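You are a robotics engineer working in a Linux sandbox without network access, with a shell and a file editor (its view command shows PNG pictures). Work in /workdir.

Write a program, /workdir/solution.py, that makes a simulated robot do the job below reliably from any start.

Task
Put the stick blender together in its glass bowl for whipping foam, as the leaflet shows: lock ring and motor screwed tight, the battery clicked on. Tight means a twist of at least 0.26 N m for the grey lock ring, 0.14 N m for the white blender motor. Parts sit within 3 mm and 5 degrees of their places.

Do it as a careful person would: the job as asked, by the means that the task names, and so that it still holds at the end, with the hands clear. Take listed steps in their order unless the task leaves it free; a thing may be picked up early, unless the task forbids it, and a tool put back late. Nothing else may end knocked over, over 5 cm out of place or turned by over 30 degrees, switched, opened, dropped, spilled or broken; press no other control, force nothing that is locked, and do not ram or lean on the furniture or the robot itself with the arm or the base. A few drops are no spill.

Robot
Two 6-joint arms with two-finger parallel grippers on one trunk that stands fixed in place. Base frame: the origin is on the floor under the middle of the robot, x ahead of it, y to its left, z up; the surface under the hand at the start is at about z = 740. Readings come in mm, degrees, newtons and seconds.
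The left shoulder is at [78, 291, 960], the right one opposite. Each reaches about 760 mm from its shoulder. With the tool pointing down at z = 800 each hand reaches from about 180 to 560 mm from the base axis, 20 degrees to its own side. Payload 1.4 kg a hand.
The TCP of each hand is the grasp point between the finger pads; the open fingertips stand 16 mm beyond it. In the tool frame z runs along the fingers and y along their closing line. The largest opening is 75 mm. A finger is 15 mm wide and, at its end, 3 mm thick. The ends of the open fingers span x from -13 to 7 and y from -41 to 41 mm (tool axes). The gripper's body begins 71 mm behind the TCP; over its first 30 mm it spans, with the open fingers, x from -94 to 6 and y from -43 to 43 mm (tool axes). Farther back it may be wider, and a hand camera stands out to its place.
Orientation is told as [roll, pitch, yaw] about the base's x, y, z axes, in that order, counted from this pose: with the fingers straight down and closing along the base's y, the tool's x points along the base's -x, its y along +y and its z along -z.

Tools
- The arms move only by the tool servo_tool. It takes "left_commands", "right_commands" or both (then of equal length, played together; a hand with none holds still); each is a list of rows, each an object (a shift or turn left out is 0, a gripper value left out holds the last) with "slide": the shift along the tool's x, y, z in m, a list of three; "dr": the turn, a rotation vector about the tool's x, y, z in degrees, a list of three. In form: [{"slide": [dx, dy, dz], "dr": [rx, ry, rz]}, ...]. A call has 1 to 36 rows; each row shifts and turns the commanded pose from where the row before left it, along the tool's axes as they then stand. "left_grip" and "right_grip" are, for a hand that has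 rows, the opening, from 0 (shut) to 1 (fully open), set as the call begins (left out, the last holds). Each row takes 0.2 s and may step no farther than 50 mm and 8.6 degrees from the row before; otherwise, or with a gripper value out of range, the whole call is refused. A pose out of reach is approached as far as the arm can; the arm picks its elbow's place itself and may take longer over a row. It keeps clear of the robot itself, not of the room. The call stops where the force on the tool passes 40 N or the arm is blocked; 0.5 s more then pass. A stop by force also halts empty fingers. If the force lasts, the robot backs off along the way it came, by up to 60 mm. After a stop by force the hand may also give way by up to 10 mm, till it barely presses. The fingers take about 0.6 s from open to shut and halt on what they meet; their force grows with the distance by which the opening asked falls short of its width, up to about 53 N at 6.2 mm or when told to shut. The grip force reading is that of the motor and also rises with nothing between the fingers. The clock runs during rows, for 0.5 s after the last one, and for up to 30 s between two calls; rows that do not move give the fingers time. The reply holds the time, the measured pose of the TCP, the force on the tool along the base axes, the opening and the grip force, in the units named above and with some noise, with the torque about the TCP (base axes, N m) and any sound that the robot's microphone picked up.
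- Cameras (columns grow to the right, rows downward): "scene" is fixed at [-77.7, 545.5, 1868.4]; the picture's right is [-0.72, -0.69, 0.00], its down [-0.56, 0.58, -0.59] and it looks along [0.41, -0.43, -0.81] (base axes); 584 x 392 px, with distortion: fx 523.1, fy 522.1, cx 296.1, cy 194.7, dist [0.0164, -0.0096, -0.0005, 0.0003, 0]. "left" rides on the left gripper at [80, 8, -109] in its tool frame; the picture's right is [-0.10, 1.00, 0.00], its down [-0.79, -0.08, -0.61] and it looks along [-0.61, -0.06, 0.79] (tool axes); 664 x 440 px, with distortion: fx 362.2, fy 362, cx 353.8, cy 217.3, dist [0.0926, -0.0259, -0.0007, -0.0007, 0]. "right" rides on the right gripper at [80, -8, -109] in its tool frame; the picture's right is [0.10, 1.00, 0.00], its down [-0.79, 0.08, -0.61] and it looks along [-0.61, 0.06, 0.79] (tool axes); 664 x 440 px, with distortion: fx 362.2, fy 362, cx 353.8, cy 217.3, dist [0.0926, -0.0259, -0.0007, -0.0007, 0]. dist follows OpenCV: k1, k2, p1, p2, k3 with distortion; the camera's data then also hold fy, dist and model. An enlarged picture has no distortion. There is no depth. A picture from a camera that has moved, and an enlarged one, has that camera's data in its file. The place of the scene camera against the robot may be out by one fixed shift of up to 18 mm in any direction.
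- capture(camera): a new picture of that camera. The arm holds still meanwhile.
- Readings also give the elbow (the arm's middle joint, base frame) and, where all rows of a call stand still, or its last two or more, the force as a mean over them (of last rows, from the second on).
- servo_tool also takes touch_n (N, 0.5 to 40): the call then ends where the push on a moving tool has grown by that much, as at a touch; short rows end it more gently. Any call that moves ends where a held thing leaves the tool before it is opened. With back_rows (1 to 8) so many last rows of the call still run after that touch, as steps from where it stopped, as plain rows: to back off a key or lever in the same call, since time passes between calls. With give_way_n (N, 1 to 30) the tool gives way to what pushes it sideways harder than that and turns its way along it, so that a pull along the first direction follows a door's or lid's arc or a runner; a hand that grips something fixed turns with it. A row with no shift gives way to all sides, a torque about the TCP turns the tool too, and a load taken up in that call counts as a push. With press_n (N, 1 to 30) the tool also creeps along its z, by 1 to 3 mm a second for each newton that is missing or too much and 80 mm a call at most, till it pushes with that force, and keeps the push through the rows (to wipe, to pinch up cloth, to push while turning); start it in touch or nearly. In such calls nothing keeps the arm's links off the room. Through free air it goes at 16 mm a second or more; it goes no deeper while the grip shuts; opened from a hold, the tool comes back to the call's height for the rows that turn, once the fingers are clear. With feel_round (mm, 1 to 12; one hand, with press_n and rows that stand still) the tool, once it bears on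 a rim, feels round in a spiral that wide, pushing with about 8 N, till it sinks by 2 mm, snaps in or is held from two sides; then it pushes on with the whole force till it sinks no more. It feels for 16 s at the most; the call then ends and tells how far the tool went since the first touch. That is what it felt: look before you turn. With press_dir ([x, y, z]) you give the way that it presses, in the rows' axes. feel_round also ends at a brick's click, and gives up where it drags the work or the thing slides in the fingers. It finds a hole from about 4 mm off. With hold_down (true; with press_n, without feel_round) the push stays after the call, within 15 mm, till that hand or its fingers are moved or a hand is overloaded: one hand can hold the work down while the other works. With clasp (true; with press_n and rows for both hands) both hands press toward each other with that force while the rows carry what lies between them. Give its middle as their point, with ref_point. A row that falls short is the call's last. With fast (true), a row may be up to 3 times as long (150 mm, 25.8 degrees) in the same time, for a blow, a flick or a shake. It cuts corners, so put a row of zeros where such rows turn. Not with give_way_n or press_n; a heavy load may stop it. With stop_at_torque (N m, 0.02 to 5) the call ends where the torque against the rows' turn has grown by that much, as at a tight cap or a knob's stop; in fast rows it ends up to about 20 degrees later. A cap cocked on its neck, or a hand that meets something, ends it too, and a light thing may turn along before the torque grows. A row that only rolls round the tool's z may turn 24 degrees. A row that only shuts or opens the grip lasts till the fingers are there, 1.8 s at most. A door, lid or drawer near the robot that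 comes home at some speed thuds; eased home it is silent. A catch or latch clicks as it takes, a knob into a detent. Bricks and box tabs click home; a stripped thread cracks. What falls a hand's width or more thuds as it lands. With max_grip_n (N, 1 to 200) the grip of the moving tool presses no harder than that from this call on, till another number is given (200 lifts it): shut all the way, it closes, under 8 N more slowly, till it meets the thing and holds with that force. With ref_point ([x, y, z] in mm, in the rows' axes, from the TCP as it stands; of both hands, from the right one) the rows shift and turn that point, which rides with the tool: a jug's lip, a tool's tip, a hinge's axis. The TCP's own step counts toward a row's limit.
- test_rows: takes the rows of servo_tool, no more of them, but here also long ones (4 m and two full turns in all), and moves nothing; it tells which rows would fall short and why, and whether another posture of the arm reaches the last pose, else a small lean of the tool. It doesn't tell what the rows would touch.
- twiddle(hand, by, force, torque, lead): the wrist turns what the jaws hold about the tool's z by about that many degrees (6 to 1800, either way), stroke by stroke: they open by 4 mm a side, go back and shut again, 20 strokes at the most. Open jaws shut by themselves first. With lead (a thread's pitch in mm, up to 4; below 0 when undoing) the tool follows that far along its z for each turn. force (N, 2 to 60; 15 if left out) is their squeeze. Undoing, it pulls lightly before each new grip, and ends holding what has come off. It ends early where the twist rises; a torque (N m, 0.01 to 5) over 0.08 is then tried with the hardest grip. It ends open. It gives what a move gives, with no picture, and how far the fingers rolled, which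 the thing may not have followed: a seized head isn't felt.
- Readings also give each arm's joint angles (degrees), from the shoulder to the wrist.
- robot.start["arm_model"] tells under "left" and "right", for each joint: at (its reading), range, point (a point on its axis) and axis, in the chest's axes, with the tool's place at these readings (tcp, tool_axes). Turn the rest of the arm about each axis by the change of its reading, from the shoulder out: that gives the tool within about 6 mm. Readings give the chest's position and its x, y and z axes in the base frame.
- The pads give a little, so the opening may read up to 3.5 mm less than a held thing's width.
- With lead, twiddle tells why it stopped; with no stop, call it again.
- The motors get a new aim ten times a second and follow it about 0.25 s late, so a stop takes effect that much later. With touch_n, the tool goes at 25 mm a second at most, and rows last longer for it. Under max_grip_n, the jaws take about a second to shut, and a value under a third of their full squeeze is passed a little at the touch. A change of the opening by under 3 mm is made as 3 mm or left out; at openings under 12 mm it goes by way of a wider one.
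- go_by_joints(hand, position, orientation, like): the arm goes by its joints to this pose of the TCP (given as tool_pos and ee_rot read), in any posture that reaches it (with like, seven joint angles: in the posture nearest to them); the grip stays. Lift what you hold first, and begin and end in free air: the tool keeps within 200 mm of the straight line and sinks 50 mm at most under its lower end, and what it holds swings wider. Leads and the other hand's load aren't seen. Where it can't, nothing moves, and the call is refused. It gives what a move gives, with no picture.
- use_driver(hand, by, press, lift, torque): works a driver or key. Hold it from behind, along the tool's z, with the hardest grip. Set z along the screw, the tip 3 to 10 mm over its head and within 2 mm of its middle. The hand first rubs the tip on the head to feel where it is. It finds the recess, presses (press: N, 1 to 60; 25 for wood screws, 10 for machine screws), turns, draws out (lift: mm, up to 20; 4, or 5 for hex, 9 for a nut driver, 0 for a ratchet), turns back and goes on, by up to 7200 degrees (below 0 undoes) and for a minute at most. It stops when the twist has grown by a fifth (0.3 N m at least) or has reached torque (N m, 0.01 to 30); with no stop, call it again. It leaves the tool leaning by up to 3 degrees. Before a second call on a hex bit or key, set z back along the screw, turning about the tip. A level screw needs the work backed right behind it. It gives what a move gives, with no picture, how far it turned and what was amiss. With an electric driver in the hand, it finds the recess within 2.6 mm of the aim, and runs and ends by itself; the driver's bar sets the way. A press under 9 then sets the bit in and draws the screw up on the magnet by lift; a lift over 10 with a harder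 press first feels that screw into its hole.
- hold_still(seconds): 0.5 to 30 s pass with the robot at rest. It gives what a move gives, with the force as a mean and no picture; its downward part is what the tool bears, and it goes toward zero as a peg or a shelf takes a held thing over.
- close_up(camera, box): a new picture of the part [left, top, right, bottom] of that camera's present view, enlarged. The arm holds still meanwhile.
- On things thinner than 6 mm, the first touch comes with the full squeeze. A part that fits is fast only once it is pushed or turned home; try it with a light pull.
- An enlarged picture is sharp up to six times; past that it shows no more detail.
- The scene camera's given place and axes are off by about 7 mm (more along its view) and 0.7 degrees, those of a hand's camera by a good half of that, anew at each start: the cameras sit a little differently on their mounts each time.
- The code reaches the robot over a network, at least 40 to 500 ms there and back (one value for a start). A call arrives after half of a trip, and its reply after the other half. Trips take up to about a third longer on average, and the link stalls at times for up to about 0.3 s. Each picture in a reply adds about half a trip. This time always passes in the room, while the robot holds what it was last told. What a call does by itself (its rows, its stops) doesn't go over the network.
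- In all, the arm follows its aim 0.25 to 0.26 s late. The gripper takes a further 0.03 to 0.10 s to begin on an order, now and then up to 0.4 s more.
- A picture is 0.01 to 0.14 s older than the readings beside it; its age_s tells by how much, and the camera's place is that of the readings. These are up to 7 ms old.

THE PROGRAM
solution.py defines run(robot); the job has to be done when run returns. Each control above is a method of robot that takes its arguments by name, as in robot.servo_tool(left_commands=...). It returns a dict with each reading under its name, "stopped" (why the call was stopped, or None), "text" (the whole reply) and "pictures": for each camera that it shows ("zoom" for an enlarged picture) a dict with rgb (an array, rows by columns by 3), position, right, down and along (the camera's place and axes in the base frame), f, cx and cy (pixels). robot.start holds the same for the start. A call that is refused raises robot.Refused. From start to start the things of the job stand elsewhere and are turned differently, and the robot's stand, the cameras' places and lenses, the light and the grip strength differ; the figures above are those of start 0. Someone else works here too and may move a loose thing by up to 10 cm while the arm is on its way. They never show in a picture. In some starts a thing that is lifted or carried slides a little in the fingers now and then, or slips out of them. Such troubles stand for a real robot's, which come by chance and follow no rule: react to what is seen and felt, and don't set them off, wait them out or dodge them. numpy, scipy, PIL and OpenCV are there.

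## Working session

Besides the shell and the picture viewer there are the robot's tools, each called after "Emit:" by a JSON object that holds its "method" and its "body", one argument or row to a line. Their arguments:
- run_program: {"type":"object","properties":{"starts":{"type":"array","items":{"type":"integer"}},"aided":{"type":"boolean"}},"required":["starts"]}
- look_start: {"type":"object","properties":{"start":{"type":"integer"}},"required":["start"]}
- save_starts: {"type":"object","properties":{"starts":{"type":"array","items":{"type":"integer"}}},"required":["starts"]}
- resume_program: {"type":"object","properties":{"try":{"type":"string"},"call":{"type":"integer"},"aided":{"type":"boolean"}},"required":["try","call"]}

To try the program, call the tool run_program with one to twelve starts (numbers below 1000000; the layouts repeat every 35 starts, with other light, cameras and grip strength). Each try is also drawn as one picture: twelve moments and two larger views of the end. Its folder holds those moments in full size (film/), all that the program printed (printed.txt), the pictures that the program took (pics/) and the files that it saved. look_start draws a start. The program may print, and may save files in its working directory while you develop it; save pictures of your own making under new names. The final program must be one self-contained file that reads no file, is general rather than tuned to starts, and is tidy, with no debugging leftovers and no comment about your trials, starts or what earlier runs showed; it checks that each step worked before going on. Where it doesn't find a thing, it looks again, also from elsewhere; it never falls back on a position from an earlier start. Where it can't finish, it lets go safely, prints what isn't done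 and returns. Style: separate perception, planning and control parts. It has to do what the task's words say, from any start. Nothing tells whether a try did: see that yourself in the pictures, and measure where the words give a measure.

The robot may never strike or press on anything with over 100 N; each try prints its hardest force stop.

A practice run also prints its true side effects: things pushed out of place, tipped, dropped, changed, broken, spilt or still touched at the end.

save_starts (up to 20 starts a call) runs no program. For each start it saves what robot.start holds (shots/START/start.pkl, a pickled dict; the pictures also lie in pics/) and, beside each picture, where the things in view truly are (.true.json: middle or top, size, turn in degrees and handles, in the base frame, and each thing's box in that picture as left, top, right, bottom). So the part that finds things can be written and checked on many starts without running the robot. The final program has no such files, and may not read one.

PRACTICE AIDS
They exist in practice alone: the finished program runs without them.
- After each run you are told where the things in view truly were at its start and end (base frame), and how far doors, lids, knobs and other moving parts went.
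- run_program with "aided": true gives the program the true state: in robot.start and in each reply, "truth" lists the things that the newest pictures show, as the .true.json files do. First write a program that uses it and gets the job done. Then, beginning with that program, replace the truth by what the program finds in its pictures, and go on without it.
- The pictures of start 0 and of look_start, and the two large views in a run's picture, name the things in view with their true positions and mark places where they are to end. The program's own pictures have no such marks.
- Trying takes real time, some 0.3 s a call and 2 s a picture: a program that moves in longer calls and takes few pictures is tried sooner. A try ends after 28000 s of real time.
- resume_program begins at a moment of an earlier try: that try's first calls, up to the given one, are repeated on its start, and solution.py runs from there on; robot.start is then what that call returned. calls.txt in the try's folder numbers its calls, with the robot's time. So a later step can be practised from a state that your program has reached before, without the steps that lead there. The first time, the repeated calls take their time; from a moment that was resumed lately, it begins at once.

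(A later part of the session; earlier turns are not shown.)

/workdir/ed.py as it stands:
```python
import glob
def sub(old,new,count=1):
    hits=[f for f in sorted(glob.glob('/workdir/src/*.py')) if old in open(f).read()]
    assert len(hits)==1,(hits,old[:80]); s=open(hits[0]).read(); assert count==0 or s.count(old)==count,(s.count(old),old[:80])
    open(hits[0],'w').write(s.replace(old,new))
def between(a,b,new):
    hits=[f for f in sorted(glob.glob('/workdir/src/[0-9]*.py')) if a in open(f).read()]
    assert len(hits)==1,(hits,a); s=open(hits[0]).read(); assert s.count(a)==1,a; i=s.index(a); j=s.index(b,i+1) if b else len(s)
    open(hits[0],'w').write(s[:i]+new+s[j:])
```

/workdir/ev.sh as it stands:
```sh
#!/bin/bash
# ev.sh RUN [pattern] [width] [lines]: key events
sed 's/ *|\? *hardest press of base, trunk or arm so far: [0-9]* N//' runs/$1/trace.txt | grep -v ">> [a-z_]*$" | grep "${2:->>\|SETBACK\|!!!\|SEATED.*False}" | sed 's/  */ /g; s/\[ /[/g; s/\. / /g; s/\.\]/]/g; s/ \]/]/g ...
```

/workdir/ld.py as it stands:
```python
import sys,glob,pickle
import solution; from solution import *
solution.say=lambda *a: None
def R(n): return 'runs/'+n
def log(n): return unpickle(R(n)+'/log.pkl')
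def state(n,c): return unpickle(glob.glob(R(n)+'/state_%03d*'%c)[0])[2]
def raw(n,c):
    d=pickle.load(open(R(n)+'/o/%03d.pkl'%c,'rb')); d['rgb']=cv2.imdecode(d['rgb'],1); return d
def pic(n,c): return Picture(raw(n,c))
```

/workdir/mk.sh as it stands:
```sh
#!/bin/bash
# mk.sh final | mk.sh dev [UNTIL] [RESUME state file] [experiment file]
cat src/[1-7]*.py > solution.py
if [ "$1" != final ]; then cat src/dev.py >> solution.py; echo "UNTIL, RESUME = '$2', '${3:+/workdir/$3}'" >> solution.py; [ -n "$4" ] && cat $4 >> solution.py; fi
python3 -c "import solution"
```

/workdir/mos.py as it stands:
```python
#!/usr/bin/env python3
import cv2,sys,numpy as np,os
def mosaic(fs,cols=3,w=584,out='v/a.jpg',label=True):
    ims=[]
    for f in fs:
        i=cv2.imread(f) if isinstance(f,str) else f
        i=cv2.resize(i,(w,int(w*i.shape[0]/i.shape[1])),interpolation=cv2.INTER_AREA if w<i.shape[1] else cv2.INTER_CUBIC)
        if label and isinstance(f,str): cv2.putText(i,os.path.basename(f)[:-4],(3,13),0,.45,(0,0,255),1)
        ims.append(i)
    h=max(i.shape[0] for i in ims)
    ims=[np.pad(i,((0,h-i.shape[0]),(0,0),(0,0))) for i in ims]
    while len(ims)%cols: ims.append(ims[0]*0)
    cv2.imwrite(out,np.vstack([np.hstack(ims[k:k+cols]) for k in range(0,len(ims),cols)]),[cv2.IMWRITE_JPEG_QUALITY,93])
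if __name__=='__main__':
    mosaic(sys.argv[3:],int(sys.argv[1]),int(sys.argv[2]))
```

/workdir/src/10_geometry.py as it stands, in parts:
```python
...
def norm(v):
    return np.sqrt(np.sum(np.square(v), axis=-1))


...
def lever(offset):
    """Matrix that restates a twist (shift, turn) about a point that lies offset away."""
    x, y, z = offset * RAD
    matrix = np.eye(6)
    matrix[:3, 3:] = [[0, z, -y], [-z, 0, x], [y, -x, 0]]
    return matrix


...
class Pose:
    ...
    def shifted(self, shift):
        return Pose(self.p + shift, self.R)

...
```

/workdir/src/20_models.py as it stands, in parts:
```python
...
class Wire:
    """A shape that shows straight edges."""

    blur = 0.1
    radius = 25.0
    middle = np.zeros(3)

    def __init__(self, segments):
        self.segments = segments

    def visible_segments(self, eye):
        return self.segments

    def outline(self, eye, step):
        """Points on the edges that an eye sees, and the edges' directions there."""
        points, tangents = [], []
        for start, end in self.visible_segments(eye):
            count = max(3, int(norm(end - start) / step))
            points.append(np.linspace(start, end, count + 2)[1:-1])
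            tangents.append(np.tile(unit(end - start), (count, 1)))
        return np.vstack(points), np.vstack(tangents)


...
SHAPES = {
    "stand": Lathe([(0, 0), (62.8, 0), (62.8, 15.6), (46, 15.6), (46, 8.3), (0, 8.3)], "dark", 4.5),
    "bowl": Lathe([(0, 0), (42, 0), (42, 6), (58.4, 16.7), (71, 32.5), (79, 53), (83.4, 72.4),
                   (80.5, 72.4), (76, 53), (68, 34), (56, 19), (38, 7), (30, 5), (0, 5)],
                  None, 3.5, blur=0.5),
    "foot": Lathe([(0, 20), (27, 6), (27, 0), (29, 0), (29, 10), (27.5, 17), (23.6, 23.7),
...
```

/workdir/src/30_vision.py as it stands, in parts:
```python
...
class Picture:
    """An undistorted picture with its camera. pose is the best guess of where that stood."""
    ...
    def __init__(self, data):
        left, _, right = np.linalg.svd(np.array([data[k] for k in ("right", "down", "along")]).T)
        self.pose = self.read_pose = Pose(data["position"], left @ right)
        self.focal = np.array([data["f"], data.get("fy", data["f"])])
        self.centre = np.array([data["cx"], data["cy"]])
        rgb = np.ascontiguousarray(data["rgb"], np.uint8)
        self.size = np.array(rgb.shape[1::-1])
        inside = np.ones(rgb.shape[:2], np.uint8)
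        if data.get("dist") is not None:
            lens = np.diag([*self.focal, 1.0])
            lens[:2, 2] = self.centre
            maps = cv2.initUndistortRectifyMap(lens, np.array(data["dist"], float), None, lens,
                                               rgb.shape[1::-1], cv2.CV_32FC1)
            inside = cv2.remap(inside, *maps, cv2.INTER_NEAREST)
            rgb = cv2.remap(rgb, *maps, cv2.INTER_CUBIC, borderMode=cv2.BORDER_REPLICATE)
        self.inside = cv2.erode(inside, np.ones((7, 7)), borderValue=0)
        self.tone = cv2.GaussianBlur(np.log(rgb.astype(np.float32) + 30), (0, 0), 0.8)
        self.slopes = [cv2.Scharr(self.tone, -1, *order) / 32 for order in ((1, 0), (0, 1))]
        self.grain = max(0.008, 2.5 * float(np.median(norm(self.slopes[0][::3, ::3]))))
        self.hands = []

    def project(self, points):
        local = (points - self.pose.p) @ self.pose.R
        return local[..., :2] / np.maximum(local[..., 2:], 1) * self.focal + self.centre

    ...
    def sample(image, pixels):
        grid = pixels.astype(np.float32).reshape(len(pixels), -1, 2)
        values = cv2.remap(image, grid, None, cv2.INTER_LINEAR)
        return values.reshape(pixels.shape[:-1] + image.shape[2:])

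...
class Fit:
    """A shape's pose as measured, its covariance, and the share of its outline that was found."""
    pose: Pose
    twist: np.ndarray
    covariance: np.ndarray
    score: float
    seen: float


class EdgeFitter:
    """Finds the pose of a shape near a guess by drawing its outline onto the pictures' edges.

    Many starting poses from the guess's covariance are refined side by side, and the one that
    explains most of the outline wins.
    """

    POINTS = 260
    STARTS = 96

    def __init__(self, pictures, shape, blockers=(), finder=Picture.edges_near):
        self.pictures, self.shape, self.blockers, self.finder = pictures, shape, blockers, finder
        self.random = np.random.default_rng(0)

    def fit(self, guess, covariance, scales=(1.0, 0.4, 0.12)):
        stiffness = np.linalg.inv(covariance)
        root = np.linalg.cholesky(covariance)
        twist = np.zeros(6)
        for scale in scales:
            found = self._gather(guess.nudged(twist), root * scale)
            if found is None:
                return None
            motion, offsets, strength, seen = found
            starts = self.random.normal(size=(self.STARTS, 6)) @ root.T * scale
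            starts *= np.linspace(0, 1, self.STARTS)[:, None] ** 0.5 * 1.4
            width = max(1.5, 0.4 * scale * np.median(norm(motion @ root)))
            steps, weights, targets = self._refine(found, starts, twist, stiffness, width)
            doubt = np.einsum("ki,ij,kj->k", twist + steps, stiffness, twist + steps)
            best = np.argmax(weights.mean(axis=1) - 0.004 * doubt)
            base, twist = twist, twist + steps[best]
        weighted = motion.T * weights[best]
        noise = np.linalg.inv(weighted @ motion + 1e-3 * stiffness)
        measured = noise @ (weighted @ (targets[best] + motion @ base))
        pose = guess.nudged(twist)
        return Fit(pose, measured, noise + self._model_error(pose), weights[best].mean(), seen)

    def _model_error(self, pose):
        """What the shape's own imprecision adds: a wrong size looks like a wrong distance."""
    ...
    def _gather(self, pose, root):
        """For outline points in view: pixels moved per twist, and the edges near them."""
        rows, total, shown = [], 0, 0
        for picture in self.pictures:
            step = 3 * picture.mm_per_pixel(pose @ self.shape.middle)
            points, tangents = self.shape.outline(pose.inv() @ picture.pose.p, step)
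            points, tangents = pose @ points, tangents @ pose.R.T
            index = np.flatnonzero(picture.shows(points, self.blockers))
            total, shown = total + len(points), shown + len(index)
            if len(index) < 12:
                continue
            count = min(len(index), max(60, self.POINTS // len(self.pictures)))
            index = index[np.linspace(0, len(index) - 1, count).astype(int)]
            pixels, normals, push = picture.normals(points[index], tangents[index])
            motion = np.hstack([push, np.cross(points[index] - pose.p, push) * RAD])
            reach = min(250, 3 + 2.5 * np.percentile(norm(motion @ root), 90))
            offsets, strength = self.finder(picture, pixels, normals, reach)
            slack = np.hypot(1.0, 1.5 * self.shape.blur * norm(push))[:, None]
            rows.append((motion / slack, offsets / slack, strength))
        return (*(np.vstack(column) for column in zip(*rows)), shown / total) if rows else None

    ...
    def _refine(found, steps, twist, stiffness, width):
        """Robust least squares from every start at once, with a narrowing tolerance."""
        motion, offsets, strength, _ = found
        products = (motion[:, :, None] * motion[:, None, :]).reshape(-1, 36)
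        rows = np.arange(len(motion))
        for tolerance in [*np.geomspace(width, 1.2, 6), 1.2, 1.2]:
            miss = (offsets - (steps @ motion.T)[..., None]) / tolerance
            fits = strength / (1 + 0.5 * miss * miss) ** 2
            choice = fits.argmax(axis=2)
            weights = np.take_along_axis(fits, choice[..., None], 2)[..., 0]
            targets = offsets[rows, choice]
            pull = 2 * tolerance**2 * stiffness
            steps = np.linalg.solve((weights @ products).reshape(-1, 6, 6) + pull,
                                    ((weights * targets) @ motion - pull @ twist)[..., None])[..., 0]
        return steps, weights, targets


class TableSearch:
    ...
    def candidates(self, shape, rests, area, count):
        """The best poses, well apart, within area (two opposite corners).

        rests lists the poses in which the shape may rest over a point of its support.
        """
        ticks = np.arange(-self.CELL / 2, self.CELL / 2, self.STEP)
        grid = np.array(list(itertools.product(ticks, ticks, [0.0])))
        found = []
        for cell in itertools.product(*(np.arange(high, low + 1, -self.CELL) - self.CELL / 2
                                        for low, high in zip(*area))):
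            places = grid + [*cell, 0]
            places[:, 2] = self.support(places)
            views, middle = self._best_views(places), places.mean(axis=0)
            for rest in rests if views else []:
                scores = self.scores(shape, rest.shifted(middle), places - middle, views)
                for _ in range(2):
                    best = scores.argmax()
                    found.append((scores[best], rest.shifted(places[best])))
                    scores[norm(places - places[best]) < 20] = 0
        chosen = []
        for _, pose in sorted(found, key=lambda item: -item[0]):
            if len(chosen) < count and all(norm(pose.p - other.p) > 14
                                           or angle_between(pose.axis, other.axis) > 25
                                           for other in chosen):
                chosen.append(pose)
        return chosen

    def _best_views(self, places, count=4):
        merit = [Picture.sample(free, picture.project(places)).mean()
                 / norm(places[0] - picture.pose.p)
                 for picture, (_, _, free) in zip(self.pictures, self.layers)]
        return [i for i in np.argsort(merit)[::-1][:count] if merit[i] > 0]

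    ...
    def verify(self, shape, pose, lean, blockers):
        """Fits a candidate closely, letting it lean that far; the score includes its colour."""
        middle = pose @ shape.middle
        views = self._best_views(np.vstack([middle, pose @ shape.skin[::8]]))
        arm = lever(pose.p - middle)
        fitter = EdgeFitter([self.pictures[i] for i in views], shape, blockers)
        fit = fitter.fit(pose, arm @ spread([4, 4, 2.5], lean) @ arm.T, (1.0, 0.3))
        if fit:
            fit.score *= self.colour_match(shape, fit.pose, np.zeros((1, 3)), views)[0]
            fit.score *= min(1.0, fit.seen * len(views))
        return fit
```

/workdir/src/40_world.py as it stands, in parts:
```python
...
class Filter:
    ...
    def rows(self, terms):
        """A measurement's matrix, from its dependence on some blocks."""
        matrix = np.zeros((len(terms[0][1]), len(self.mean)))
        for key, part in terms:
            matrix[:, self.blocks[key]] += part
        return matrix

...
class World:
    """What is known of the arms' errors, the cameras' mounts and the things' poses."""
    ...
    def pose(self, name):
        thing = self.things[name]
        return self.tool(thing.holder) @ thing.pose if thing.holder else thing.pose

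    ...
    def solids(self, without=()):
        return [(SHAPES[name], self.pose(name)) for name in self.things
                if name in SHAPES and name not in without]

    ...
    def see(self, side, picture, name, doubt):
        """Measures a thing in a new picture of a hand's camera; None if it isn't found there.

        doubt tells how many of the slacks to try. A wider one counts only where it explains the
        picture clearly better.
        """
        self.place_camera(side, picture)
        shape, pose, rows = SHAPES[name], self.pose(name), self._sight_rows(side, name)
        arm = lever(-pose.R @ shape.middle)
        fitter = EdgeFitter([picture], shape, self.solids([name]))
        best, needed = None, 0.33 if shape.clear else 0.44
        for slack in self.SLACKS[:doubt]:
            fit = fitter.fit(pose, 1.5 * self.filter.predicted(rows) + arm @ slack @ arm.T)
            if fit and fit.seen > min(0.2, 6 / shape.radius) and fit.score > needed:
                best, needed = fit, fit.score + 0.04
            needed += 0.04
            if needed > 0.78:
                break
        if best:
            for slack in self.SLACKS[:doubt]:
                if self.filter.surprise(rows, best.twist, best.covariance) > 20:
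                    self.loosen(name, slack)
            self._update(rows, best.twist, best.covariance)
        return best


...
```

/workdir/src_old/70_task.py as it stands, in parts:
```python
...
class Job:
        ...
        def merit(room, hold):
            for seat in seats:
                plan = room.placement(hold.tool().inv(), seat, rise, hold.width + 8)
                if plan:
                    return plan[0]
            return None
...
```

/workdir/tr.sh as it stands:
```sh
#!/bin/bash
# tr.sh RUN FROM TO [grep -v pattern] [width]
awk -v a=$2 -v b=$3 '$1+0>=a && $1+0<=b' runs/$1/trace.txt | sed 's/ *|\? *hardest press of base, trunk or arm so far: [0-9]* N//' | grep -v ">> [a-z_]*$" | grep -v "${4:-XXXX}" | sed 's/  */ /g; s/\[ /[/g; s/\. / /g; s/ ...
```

View /workdir/v/a.jpg

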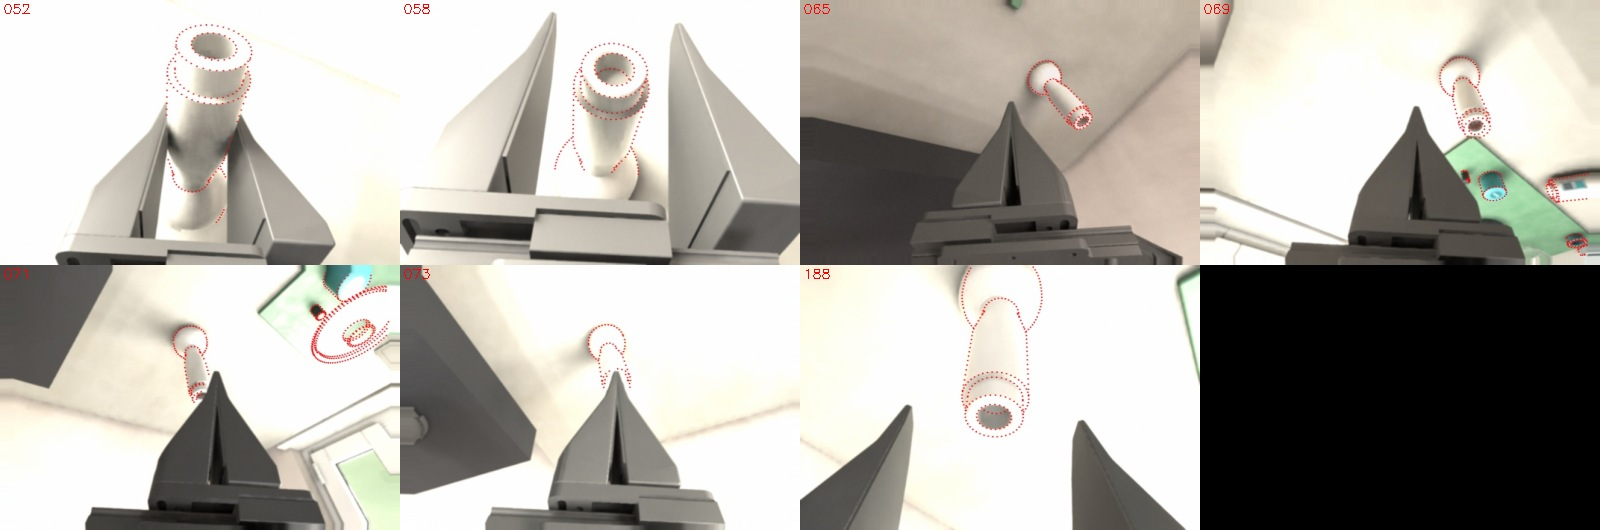

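```bash
cd /workdir; python3 - <<'E'
from ed import *
sub('''        self.slopes = [cv2.Scharr''','''        self.burnt = cv2.erode(np.uint8(self.tone.min(axis=2) > np.log(279)), np.ones((5, 5)))
        self.slopes = [cv2.Scharr''')
sub('''    """A shape's pose as measured, its covariance, and the share of its outline that was found."""''','''    """A shape's pose as measured, with its covariance.

    score: the share of the outline in view that was found
    seen: the share of the outline that is in view
    """''')
sub('''    explains most of the outline wins.
    """
''','''    explains most of the outline wins. Where a pale shape's outline lies in a burnt-out part of a
    picture, its absence is forgiven by the share called pardon.
    """
''')
sub('''blockers=(), finder=Picture.edges_near):
        self.pictures, self.shape, self.blockers, self.finder = pictures, shape, blockers, finder
''','''blockers=(), finder=Picture.edges_near, pardon=0.0):
        self.pictures, self.shape, self.blockers, self.finder = pictures, shape, blockers, finder
        self.pardon = pardon * (shape.colour in ("light", None))
''')
sub('''    blur = 0.1
    radius = 25.0
''','''    blur = 0.1
    colour = None
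    radius = 25.0
''')
sub("motion, offsets, strength, seen = found","motion, offsets, strength, burnt, seen = found")
sub("motion, offsets, strength, _ = found","motion, offsets, strength = found[:3]")
sub('''        return Fit(pose, measured, noise + self._model_error(pose), weights[best].mean(), seen)''','''        score = weights[best].mean() / (1 - self.pardon * burnt.mean())
        return Fit(pose, measured, noise + self._model_error(pose), score, seen)''')
sub('''            rows.append((motion / slack, offsets / slack, strength))''','''            burnt = picture.sample(picture.burnt, pixels[:, None])
            rows.append((motion / slack, offsets / slack, strength, burnt))''')
sub('''shape, blockers)
        fit = fitter.fit(pose, arm''','''shape, blockers, pardon=0.5)
        fit = fitter.fit(pose, arm''')
sub("EdgeFitter([picture], shape, self.solids([name]))","EdgeFitter([picture], shape, self.solids([name]), pardon=0.8)")
sub('''        merit = [Picture.sample(free, picture.project(places)).mean()
                 / norm(places[0] - picture.pose.p)
                 for picture, (_, _, free) in zip(self.pictures, self.layers)]
''','''        merit = []
        for picture, (_, _, free) in zip(self.pictures, self.layers):
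            shown, burnt = (picture.sample(mask, picture.project(places)).mean()
                            for mask in (free, picture.burnt))
            merit.append(shown * (1 - 0.7 * burnt) / norm(places[0] - picture.pose.p))
''')
sub('''            places = grid + [*cell, 0]
''','''            places = grid + [*np.maximum(cell, area[0] + self.CELL / 2), 0]
''')
E
./mk.sh dev; cat > t_see.py <<'E'
# t_see.py RUN CALL... : redo logged looks offline
from ld import *
def redo(run,r,slack=0,**k):
    p=pic(run,r['pic']); p.pose=r['cam']; p.hands=r['hands']; sh=SHAPES[r['name']]; arm=lever(-r['guess'].R@sh.middle)
    return EdgeFitter([p],sh,r['others'],pardon=0.8).fit(r['guess'].shifted(k.get('shift',0)),1.5*r['pred']+arm@World.SLACKS[slack]@arm.T)
if __name__=='__main__':
  for r in log(sys.argv[1]):
    if 'pic' in r and (str(r['pic']) in sys.argv[2:] or len(sys.argv)<3 and not r['fit']):
        f=redo(sys.argv[1],r); g=redo(sys.argv[1],r,3,shift=np.array([-70,-60,0]))
        if f: print(r['pic'],r['name'],'%.2f/%.2f'%(f.score,f.seen),'far %.2f/%.2f'%(g.score,g.seen) if g else '',end='; ')
E
python3 t_see.py 030_start49
```

```text
52 foot 0.47/0.74 far 0.15/0.58; 58 foot 0.54/0.80 far 0.17/0.48; 185 stand 0.90/0.05 ; 188 foot 0.51/0.91 far 0.07/0.77; 311 foot 0.54/1.00 far 0.09/0.89; 431 foot 0.54/0.85 far 0.26/0.21; 465 foot 0.56/0.94 far 0.07/0.10; 482 foot 0.64/1.00 far 0.13/0.73; 485 lid 0.56/0.71 far 0.19/0.22; 557 lid 0.45/0.75 far 0.17/0.34; 732 foot 0.46/0.95 far 0.18/0.77; 
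```

```bash
cd /workdir; ./tr.sh 030_start37 144 151 "settle\|reach" 130; echo; ./tr.sh 030_start45 126 131 "settle\|reach" 130; echo; ./tr.sh 030_start47 160 171 "settle\|reach\|release\|rise" 130; echo; ./ev.sh 030_start50 "see\|SEATED\|GATE\|>>" 120 200 | awk '$1>=138 && $1<=172'
```

```text
144 r lift.move 3 [627 -218 797] miss [3.8 -0.2 7 0.1 -0.8 -0.2] F [-6 0 -0] Mz 0.03 w 49.0
145 r lift.move 5 [621 -224 821] miss [1.5 -0.4 -1.5 0 -0.2 -0.2] F [3 0 -2] Mz 0.01 w 49.0
146 see r lid ok 0.51,0.51,0.51 /0.71 moved [0.2 0.4 1] 0.3 err [6.4 1.8 4.1] tilt 0.3/0
148 r carry_over.travel 38 [294 -43 929] miss [0.1 -0.1 -0.6 0.1 0 -0.3] F [0 0 -0] Mz 0.02 w 49.0
149 l watch.travel 31 [221 67 957] miss [-1.5 -0.2 0.4 -0.3 0 -0.4] F [2 -1 2] Mz 0.01 w 74.9
150 see l lid ok 0.49,0.49,0.49 /0.79 moved [-0.2 -0.4 -0.6] 0.4 err [0.2 2.2 1] tilt 0.5/1
150 see l foot FAIL 0.40,0.44,0.44 /0.61 moved [0 0 0] 0.0 err [0.6 2.3 0.4] tilt 0.1/0
151 see r lid ok 0.46 /0.69 moved [0 0 0] 0.0 err [0.2 2.2 1] tilt 0.5/1
151 see r foot FAIL 0.42,0.42,0.41 /0.65 moved [0 0 0] 0.0 err [0.6 2.3 0.4] tilt 0.1/0
151 SETBACK the lid is not seen over the foot
151 STEP recover

126 see r lid ok 0.55,0.55,0.55 /0.69 moved [-0.1 0.3 3] 0.3 err [2.6 0.5 2.1] tilt 0.2/0
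127 r carry_over.travel 33 [266 -42 923] miss [0.4 -0.8 -0.8 -0.1 0 0.1] F [-1 -1 0] Mz 0.00 w 49.2
127 SETBACK the left hand has no clear way
129 l watch.travel 51 [134 86 985] miss [-0.2 1.1 1.7 0 0 0.2] F [0 -1 1] Mz -0.05 w 75.2
130 see l lid ok 0.41,0.41,0.41 /0.80 moved [-0.4 0.4 -0.3] 0.2 err [0.3 -0.6 1.2] tilt 0.2/0
130 see l foot FAIL 0.44,0.44,0.44 /0.62 moved [0 0 0] 0.0 err [1.2 -0.5 -0.4] tilt 0.1/0
131 see r lid ok 0.52 /0.68 moved [0 -0.1 0.1] 0.0 err [0.3 -0.6 1.2] tilt 0.2/0
131 see r foot FAIL 0.40,0.40,0.40 /0.87 moved [0 0 0] 0.0 err [1.2 -0.5 -0.4] tilt 0.1/0
131 SETBACK the lid is not seen over the foot
131 STEP recover

160 r _pass_gate.move 17 [292 -32 867] miss [-0.1 5.2 4.2 0.9 0.5 0] F [-1 -1 -0] Mz -0.01 w 32.9
161 see l foot ok 0.60,0.62,0.62 /0.35 moved [-0.9 -1 -0.3] 0.1 err [-0.7 -0.8 -1.5] tilt 1.1/1
161 see l bowl ok 0.69,0.70 /0.88 moved [0 0.1 0] 0.0 err [-1.7 -0.1 -0.9] tilt 0.1/0
162 see r foot ok 0.56 /0.87 moved [0 0 0] 0.0 err [-0.8 -0.9 -1.6] tilt 1.0/1
162 see r bowl ok 0.70 /0.46 moved [0 -0.2 -0] 0.0 err [-1.6 -0.3 -0.9] tilt 0.1/0
165 r _pass_gate.peck 8 [293 -37 859] miss [0.1 1.6 0.6 0.3 0.4 -0.5] F [0 0 -0] Mz -0.02 w 32.9
166 see l foot ok 0.63,0.63 /0.33 moved [-1.2 -0.6 -0.3] 0.1 err [-0.8 -1 -1.1] tilt 0.5/0
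166 see l bowl ok 0.70 /0.88 moved [0 0 0] 0.0 err [-1.5 -0.3 -0.9] tilt 0.1/0
166 GATE foot 1 calls 7 [2.5 0.3 0.5]
167 r mount.move 3 [292 -38 857] miss [-0.8 -0.1 -1.2 0.2 0.5 -0.4] F [-1 1 7] Mz 0.04 w 32.9
170 see l foot ok 0.64,0.64,0.64 /0.79 moved [-0.5 1 -0.4] 0.5 err [-0.6 -1 -0.8] tilt 0.5/0
170 see l bowl ok 0.70,0.72 /0.88 moved [0 0.1 0] 0.0 err [-1.3 -0.5 -0.9] tilt 0.1/0
171 see r foot ok 0.71 /0.86 moved [0.1 0.2 0.1] 0.2 err [-0.5 -0.9 -0.7] tilt 0.3/0
171 see r bowl ok 0.79 /0.58 moved [0 0.1 0] 0.0 err [-1.1 -0.5 -0.8] tilt 0.1/0
171 SEATED foot False [3.1 -0.5 0.3] true [-3 2 34] 0
171 SETBACK the foot does not sit right
171 STEP recover

140 see r foot ok 0.58,0.59,0.59 /0.42 moved [0.9 1.6 -0] 0.2 err [2.6 -0.2 -1.6] tilt 0.2/0
140 see r bowl ok 0.74 /0.70 moved [-0 -0 0] 0.0 err [1.1 0.6 -2.1] tilt 0.0/0
141 see l foot ok 0.70 /0.88 moved [-0.2 -0.6 0.1] 0.3 err [2.4 -0.7 -1.6] tilt 0.2/0
141 see l bowl ok 0.70 /0.62 moved [0.1 -0 0] 0.0 err [1.3 0.7 -2.1] tilt 0.0/0
141 SEATED foot True [1.9 -0.2 0.3] true [-1 3 34] 0
145 see r lid ok 0.58,0.59,0.58,0.58 /0.73 moved [0.7 -2.4 2.6] 0.8 err [4 -3.1 -0] tilt 0.6/0
147 see r lid ok 0.59,0.58 /0.70 moved [-0.2 -0 0] 0.0 err [3.6 -2.8 -1.5] tilt 0.0/0
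156 see r lid ok 0.57,0.56,0.57 /0.64 moved [-0 0.3 -0.3] 0.1 err [4.7 -1.2 -0.7] tilt 0.3/1
159 see l lid ok 0.56,0.56,0.56 /0.91 moved [-1.2 -0.8 -0.1] 0.1 err [1.4 -1.2 -0.9] tilt 0.6/0
159 see l foot ok 0.58,0.58,0.58 /0.61 moved [-0.2 -0.3 -0] 0.0 err [1.9 -0.9 -1.7] tilt 0.0/0
160 see r lid ok 0.50 /0.64 moved [0 -0 -0] 0.0 err [2.1 0.5 -0.3] tilt 0.6/0
160 see r foot FAIL 0.37 /0.90 moved [0 0 0] 0.0 err [1.9 -0.9 -1.7] tilt 0.0/0
162 see l lid ok 0.55,0.55,0.55 /0.87 moved [0.3 0.6 0.8] 0.1 err [1.3 0.2 -0.7] tilt 0.6/0
162 see l foot ok 0.39,0.48,0.60* /0.69 moved [8.9 -6.7 -2.7] 10.4 err [10.8 -7.6 -4.4] tilt 10.4/0
163 see r lid ok 0.51 /0.64 moved [0 0 -0] 0.0 err [1.1 0.3 -0.6] tilt 0.6/0
163 see r foot FAIL 0.15 /0.91 moved [0 0 0] 0.0 err [10.8 -7.6 -4.4] tilt 10.4/0
166 see l lid ok 0.55,0.55 /0.87 moved [-0 0.2 1.4] 0.2 err [1.7 0.6 -0.6] tilt 0.7/0
166 see l foot ok 0.61,0.68 /0.57 moved [-0.5 0.4 0] 0.4 err [10.4 -7.4 -4.4] tilt 10.9/0
168 see l lid ok 0.56,0.56,0.56 /0.89 moved [-0.2 0.3 -0.7] 0.0 err [2.3 0 0.2] tilt 0.6/0
168 see l foot ok 0.61,0.64,0.65 /0.63 moved [0.1 -0.1 0.2] 0.1 err [10.6 -7.5 -4.2] tilt 10.8/0
169 see r lid ok 0.52 /0.64 moved [0 -0 -0] 0.0 err [2.3 0 0.2] tilt 0.6/0
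169 see r foot FAIL 0.21 /0.94 moved [0 0 0] 0.0 err [10.6 -7.5 -4.2] tilt 10.8/0
171 see l lid ok 0.56,0.56 /0.87 moved [0.1 -0 0.6] 0.1 err [1.9 1.2 -0.9] tilt 0.7/0
171 see l foot ok 0.62,0.68 /0.57 moved [-0.2 0.1 -0.1] 0.1 err [11.4 -6.4 -4.3] tilt 10.9/0
```

```bash
cd /workdir; python3 mos.py 3 600 runs/030_start37/o/150.jpg runs/030_start45/o/130.jpg runs/030_start45/o/131.jpg runs/030_start50/o/159.jpg runs/030_start50/o/162.jpg runs/030_start47/o/161.jpg
```

```text
(no output)
```

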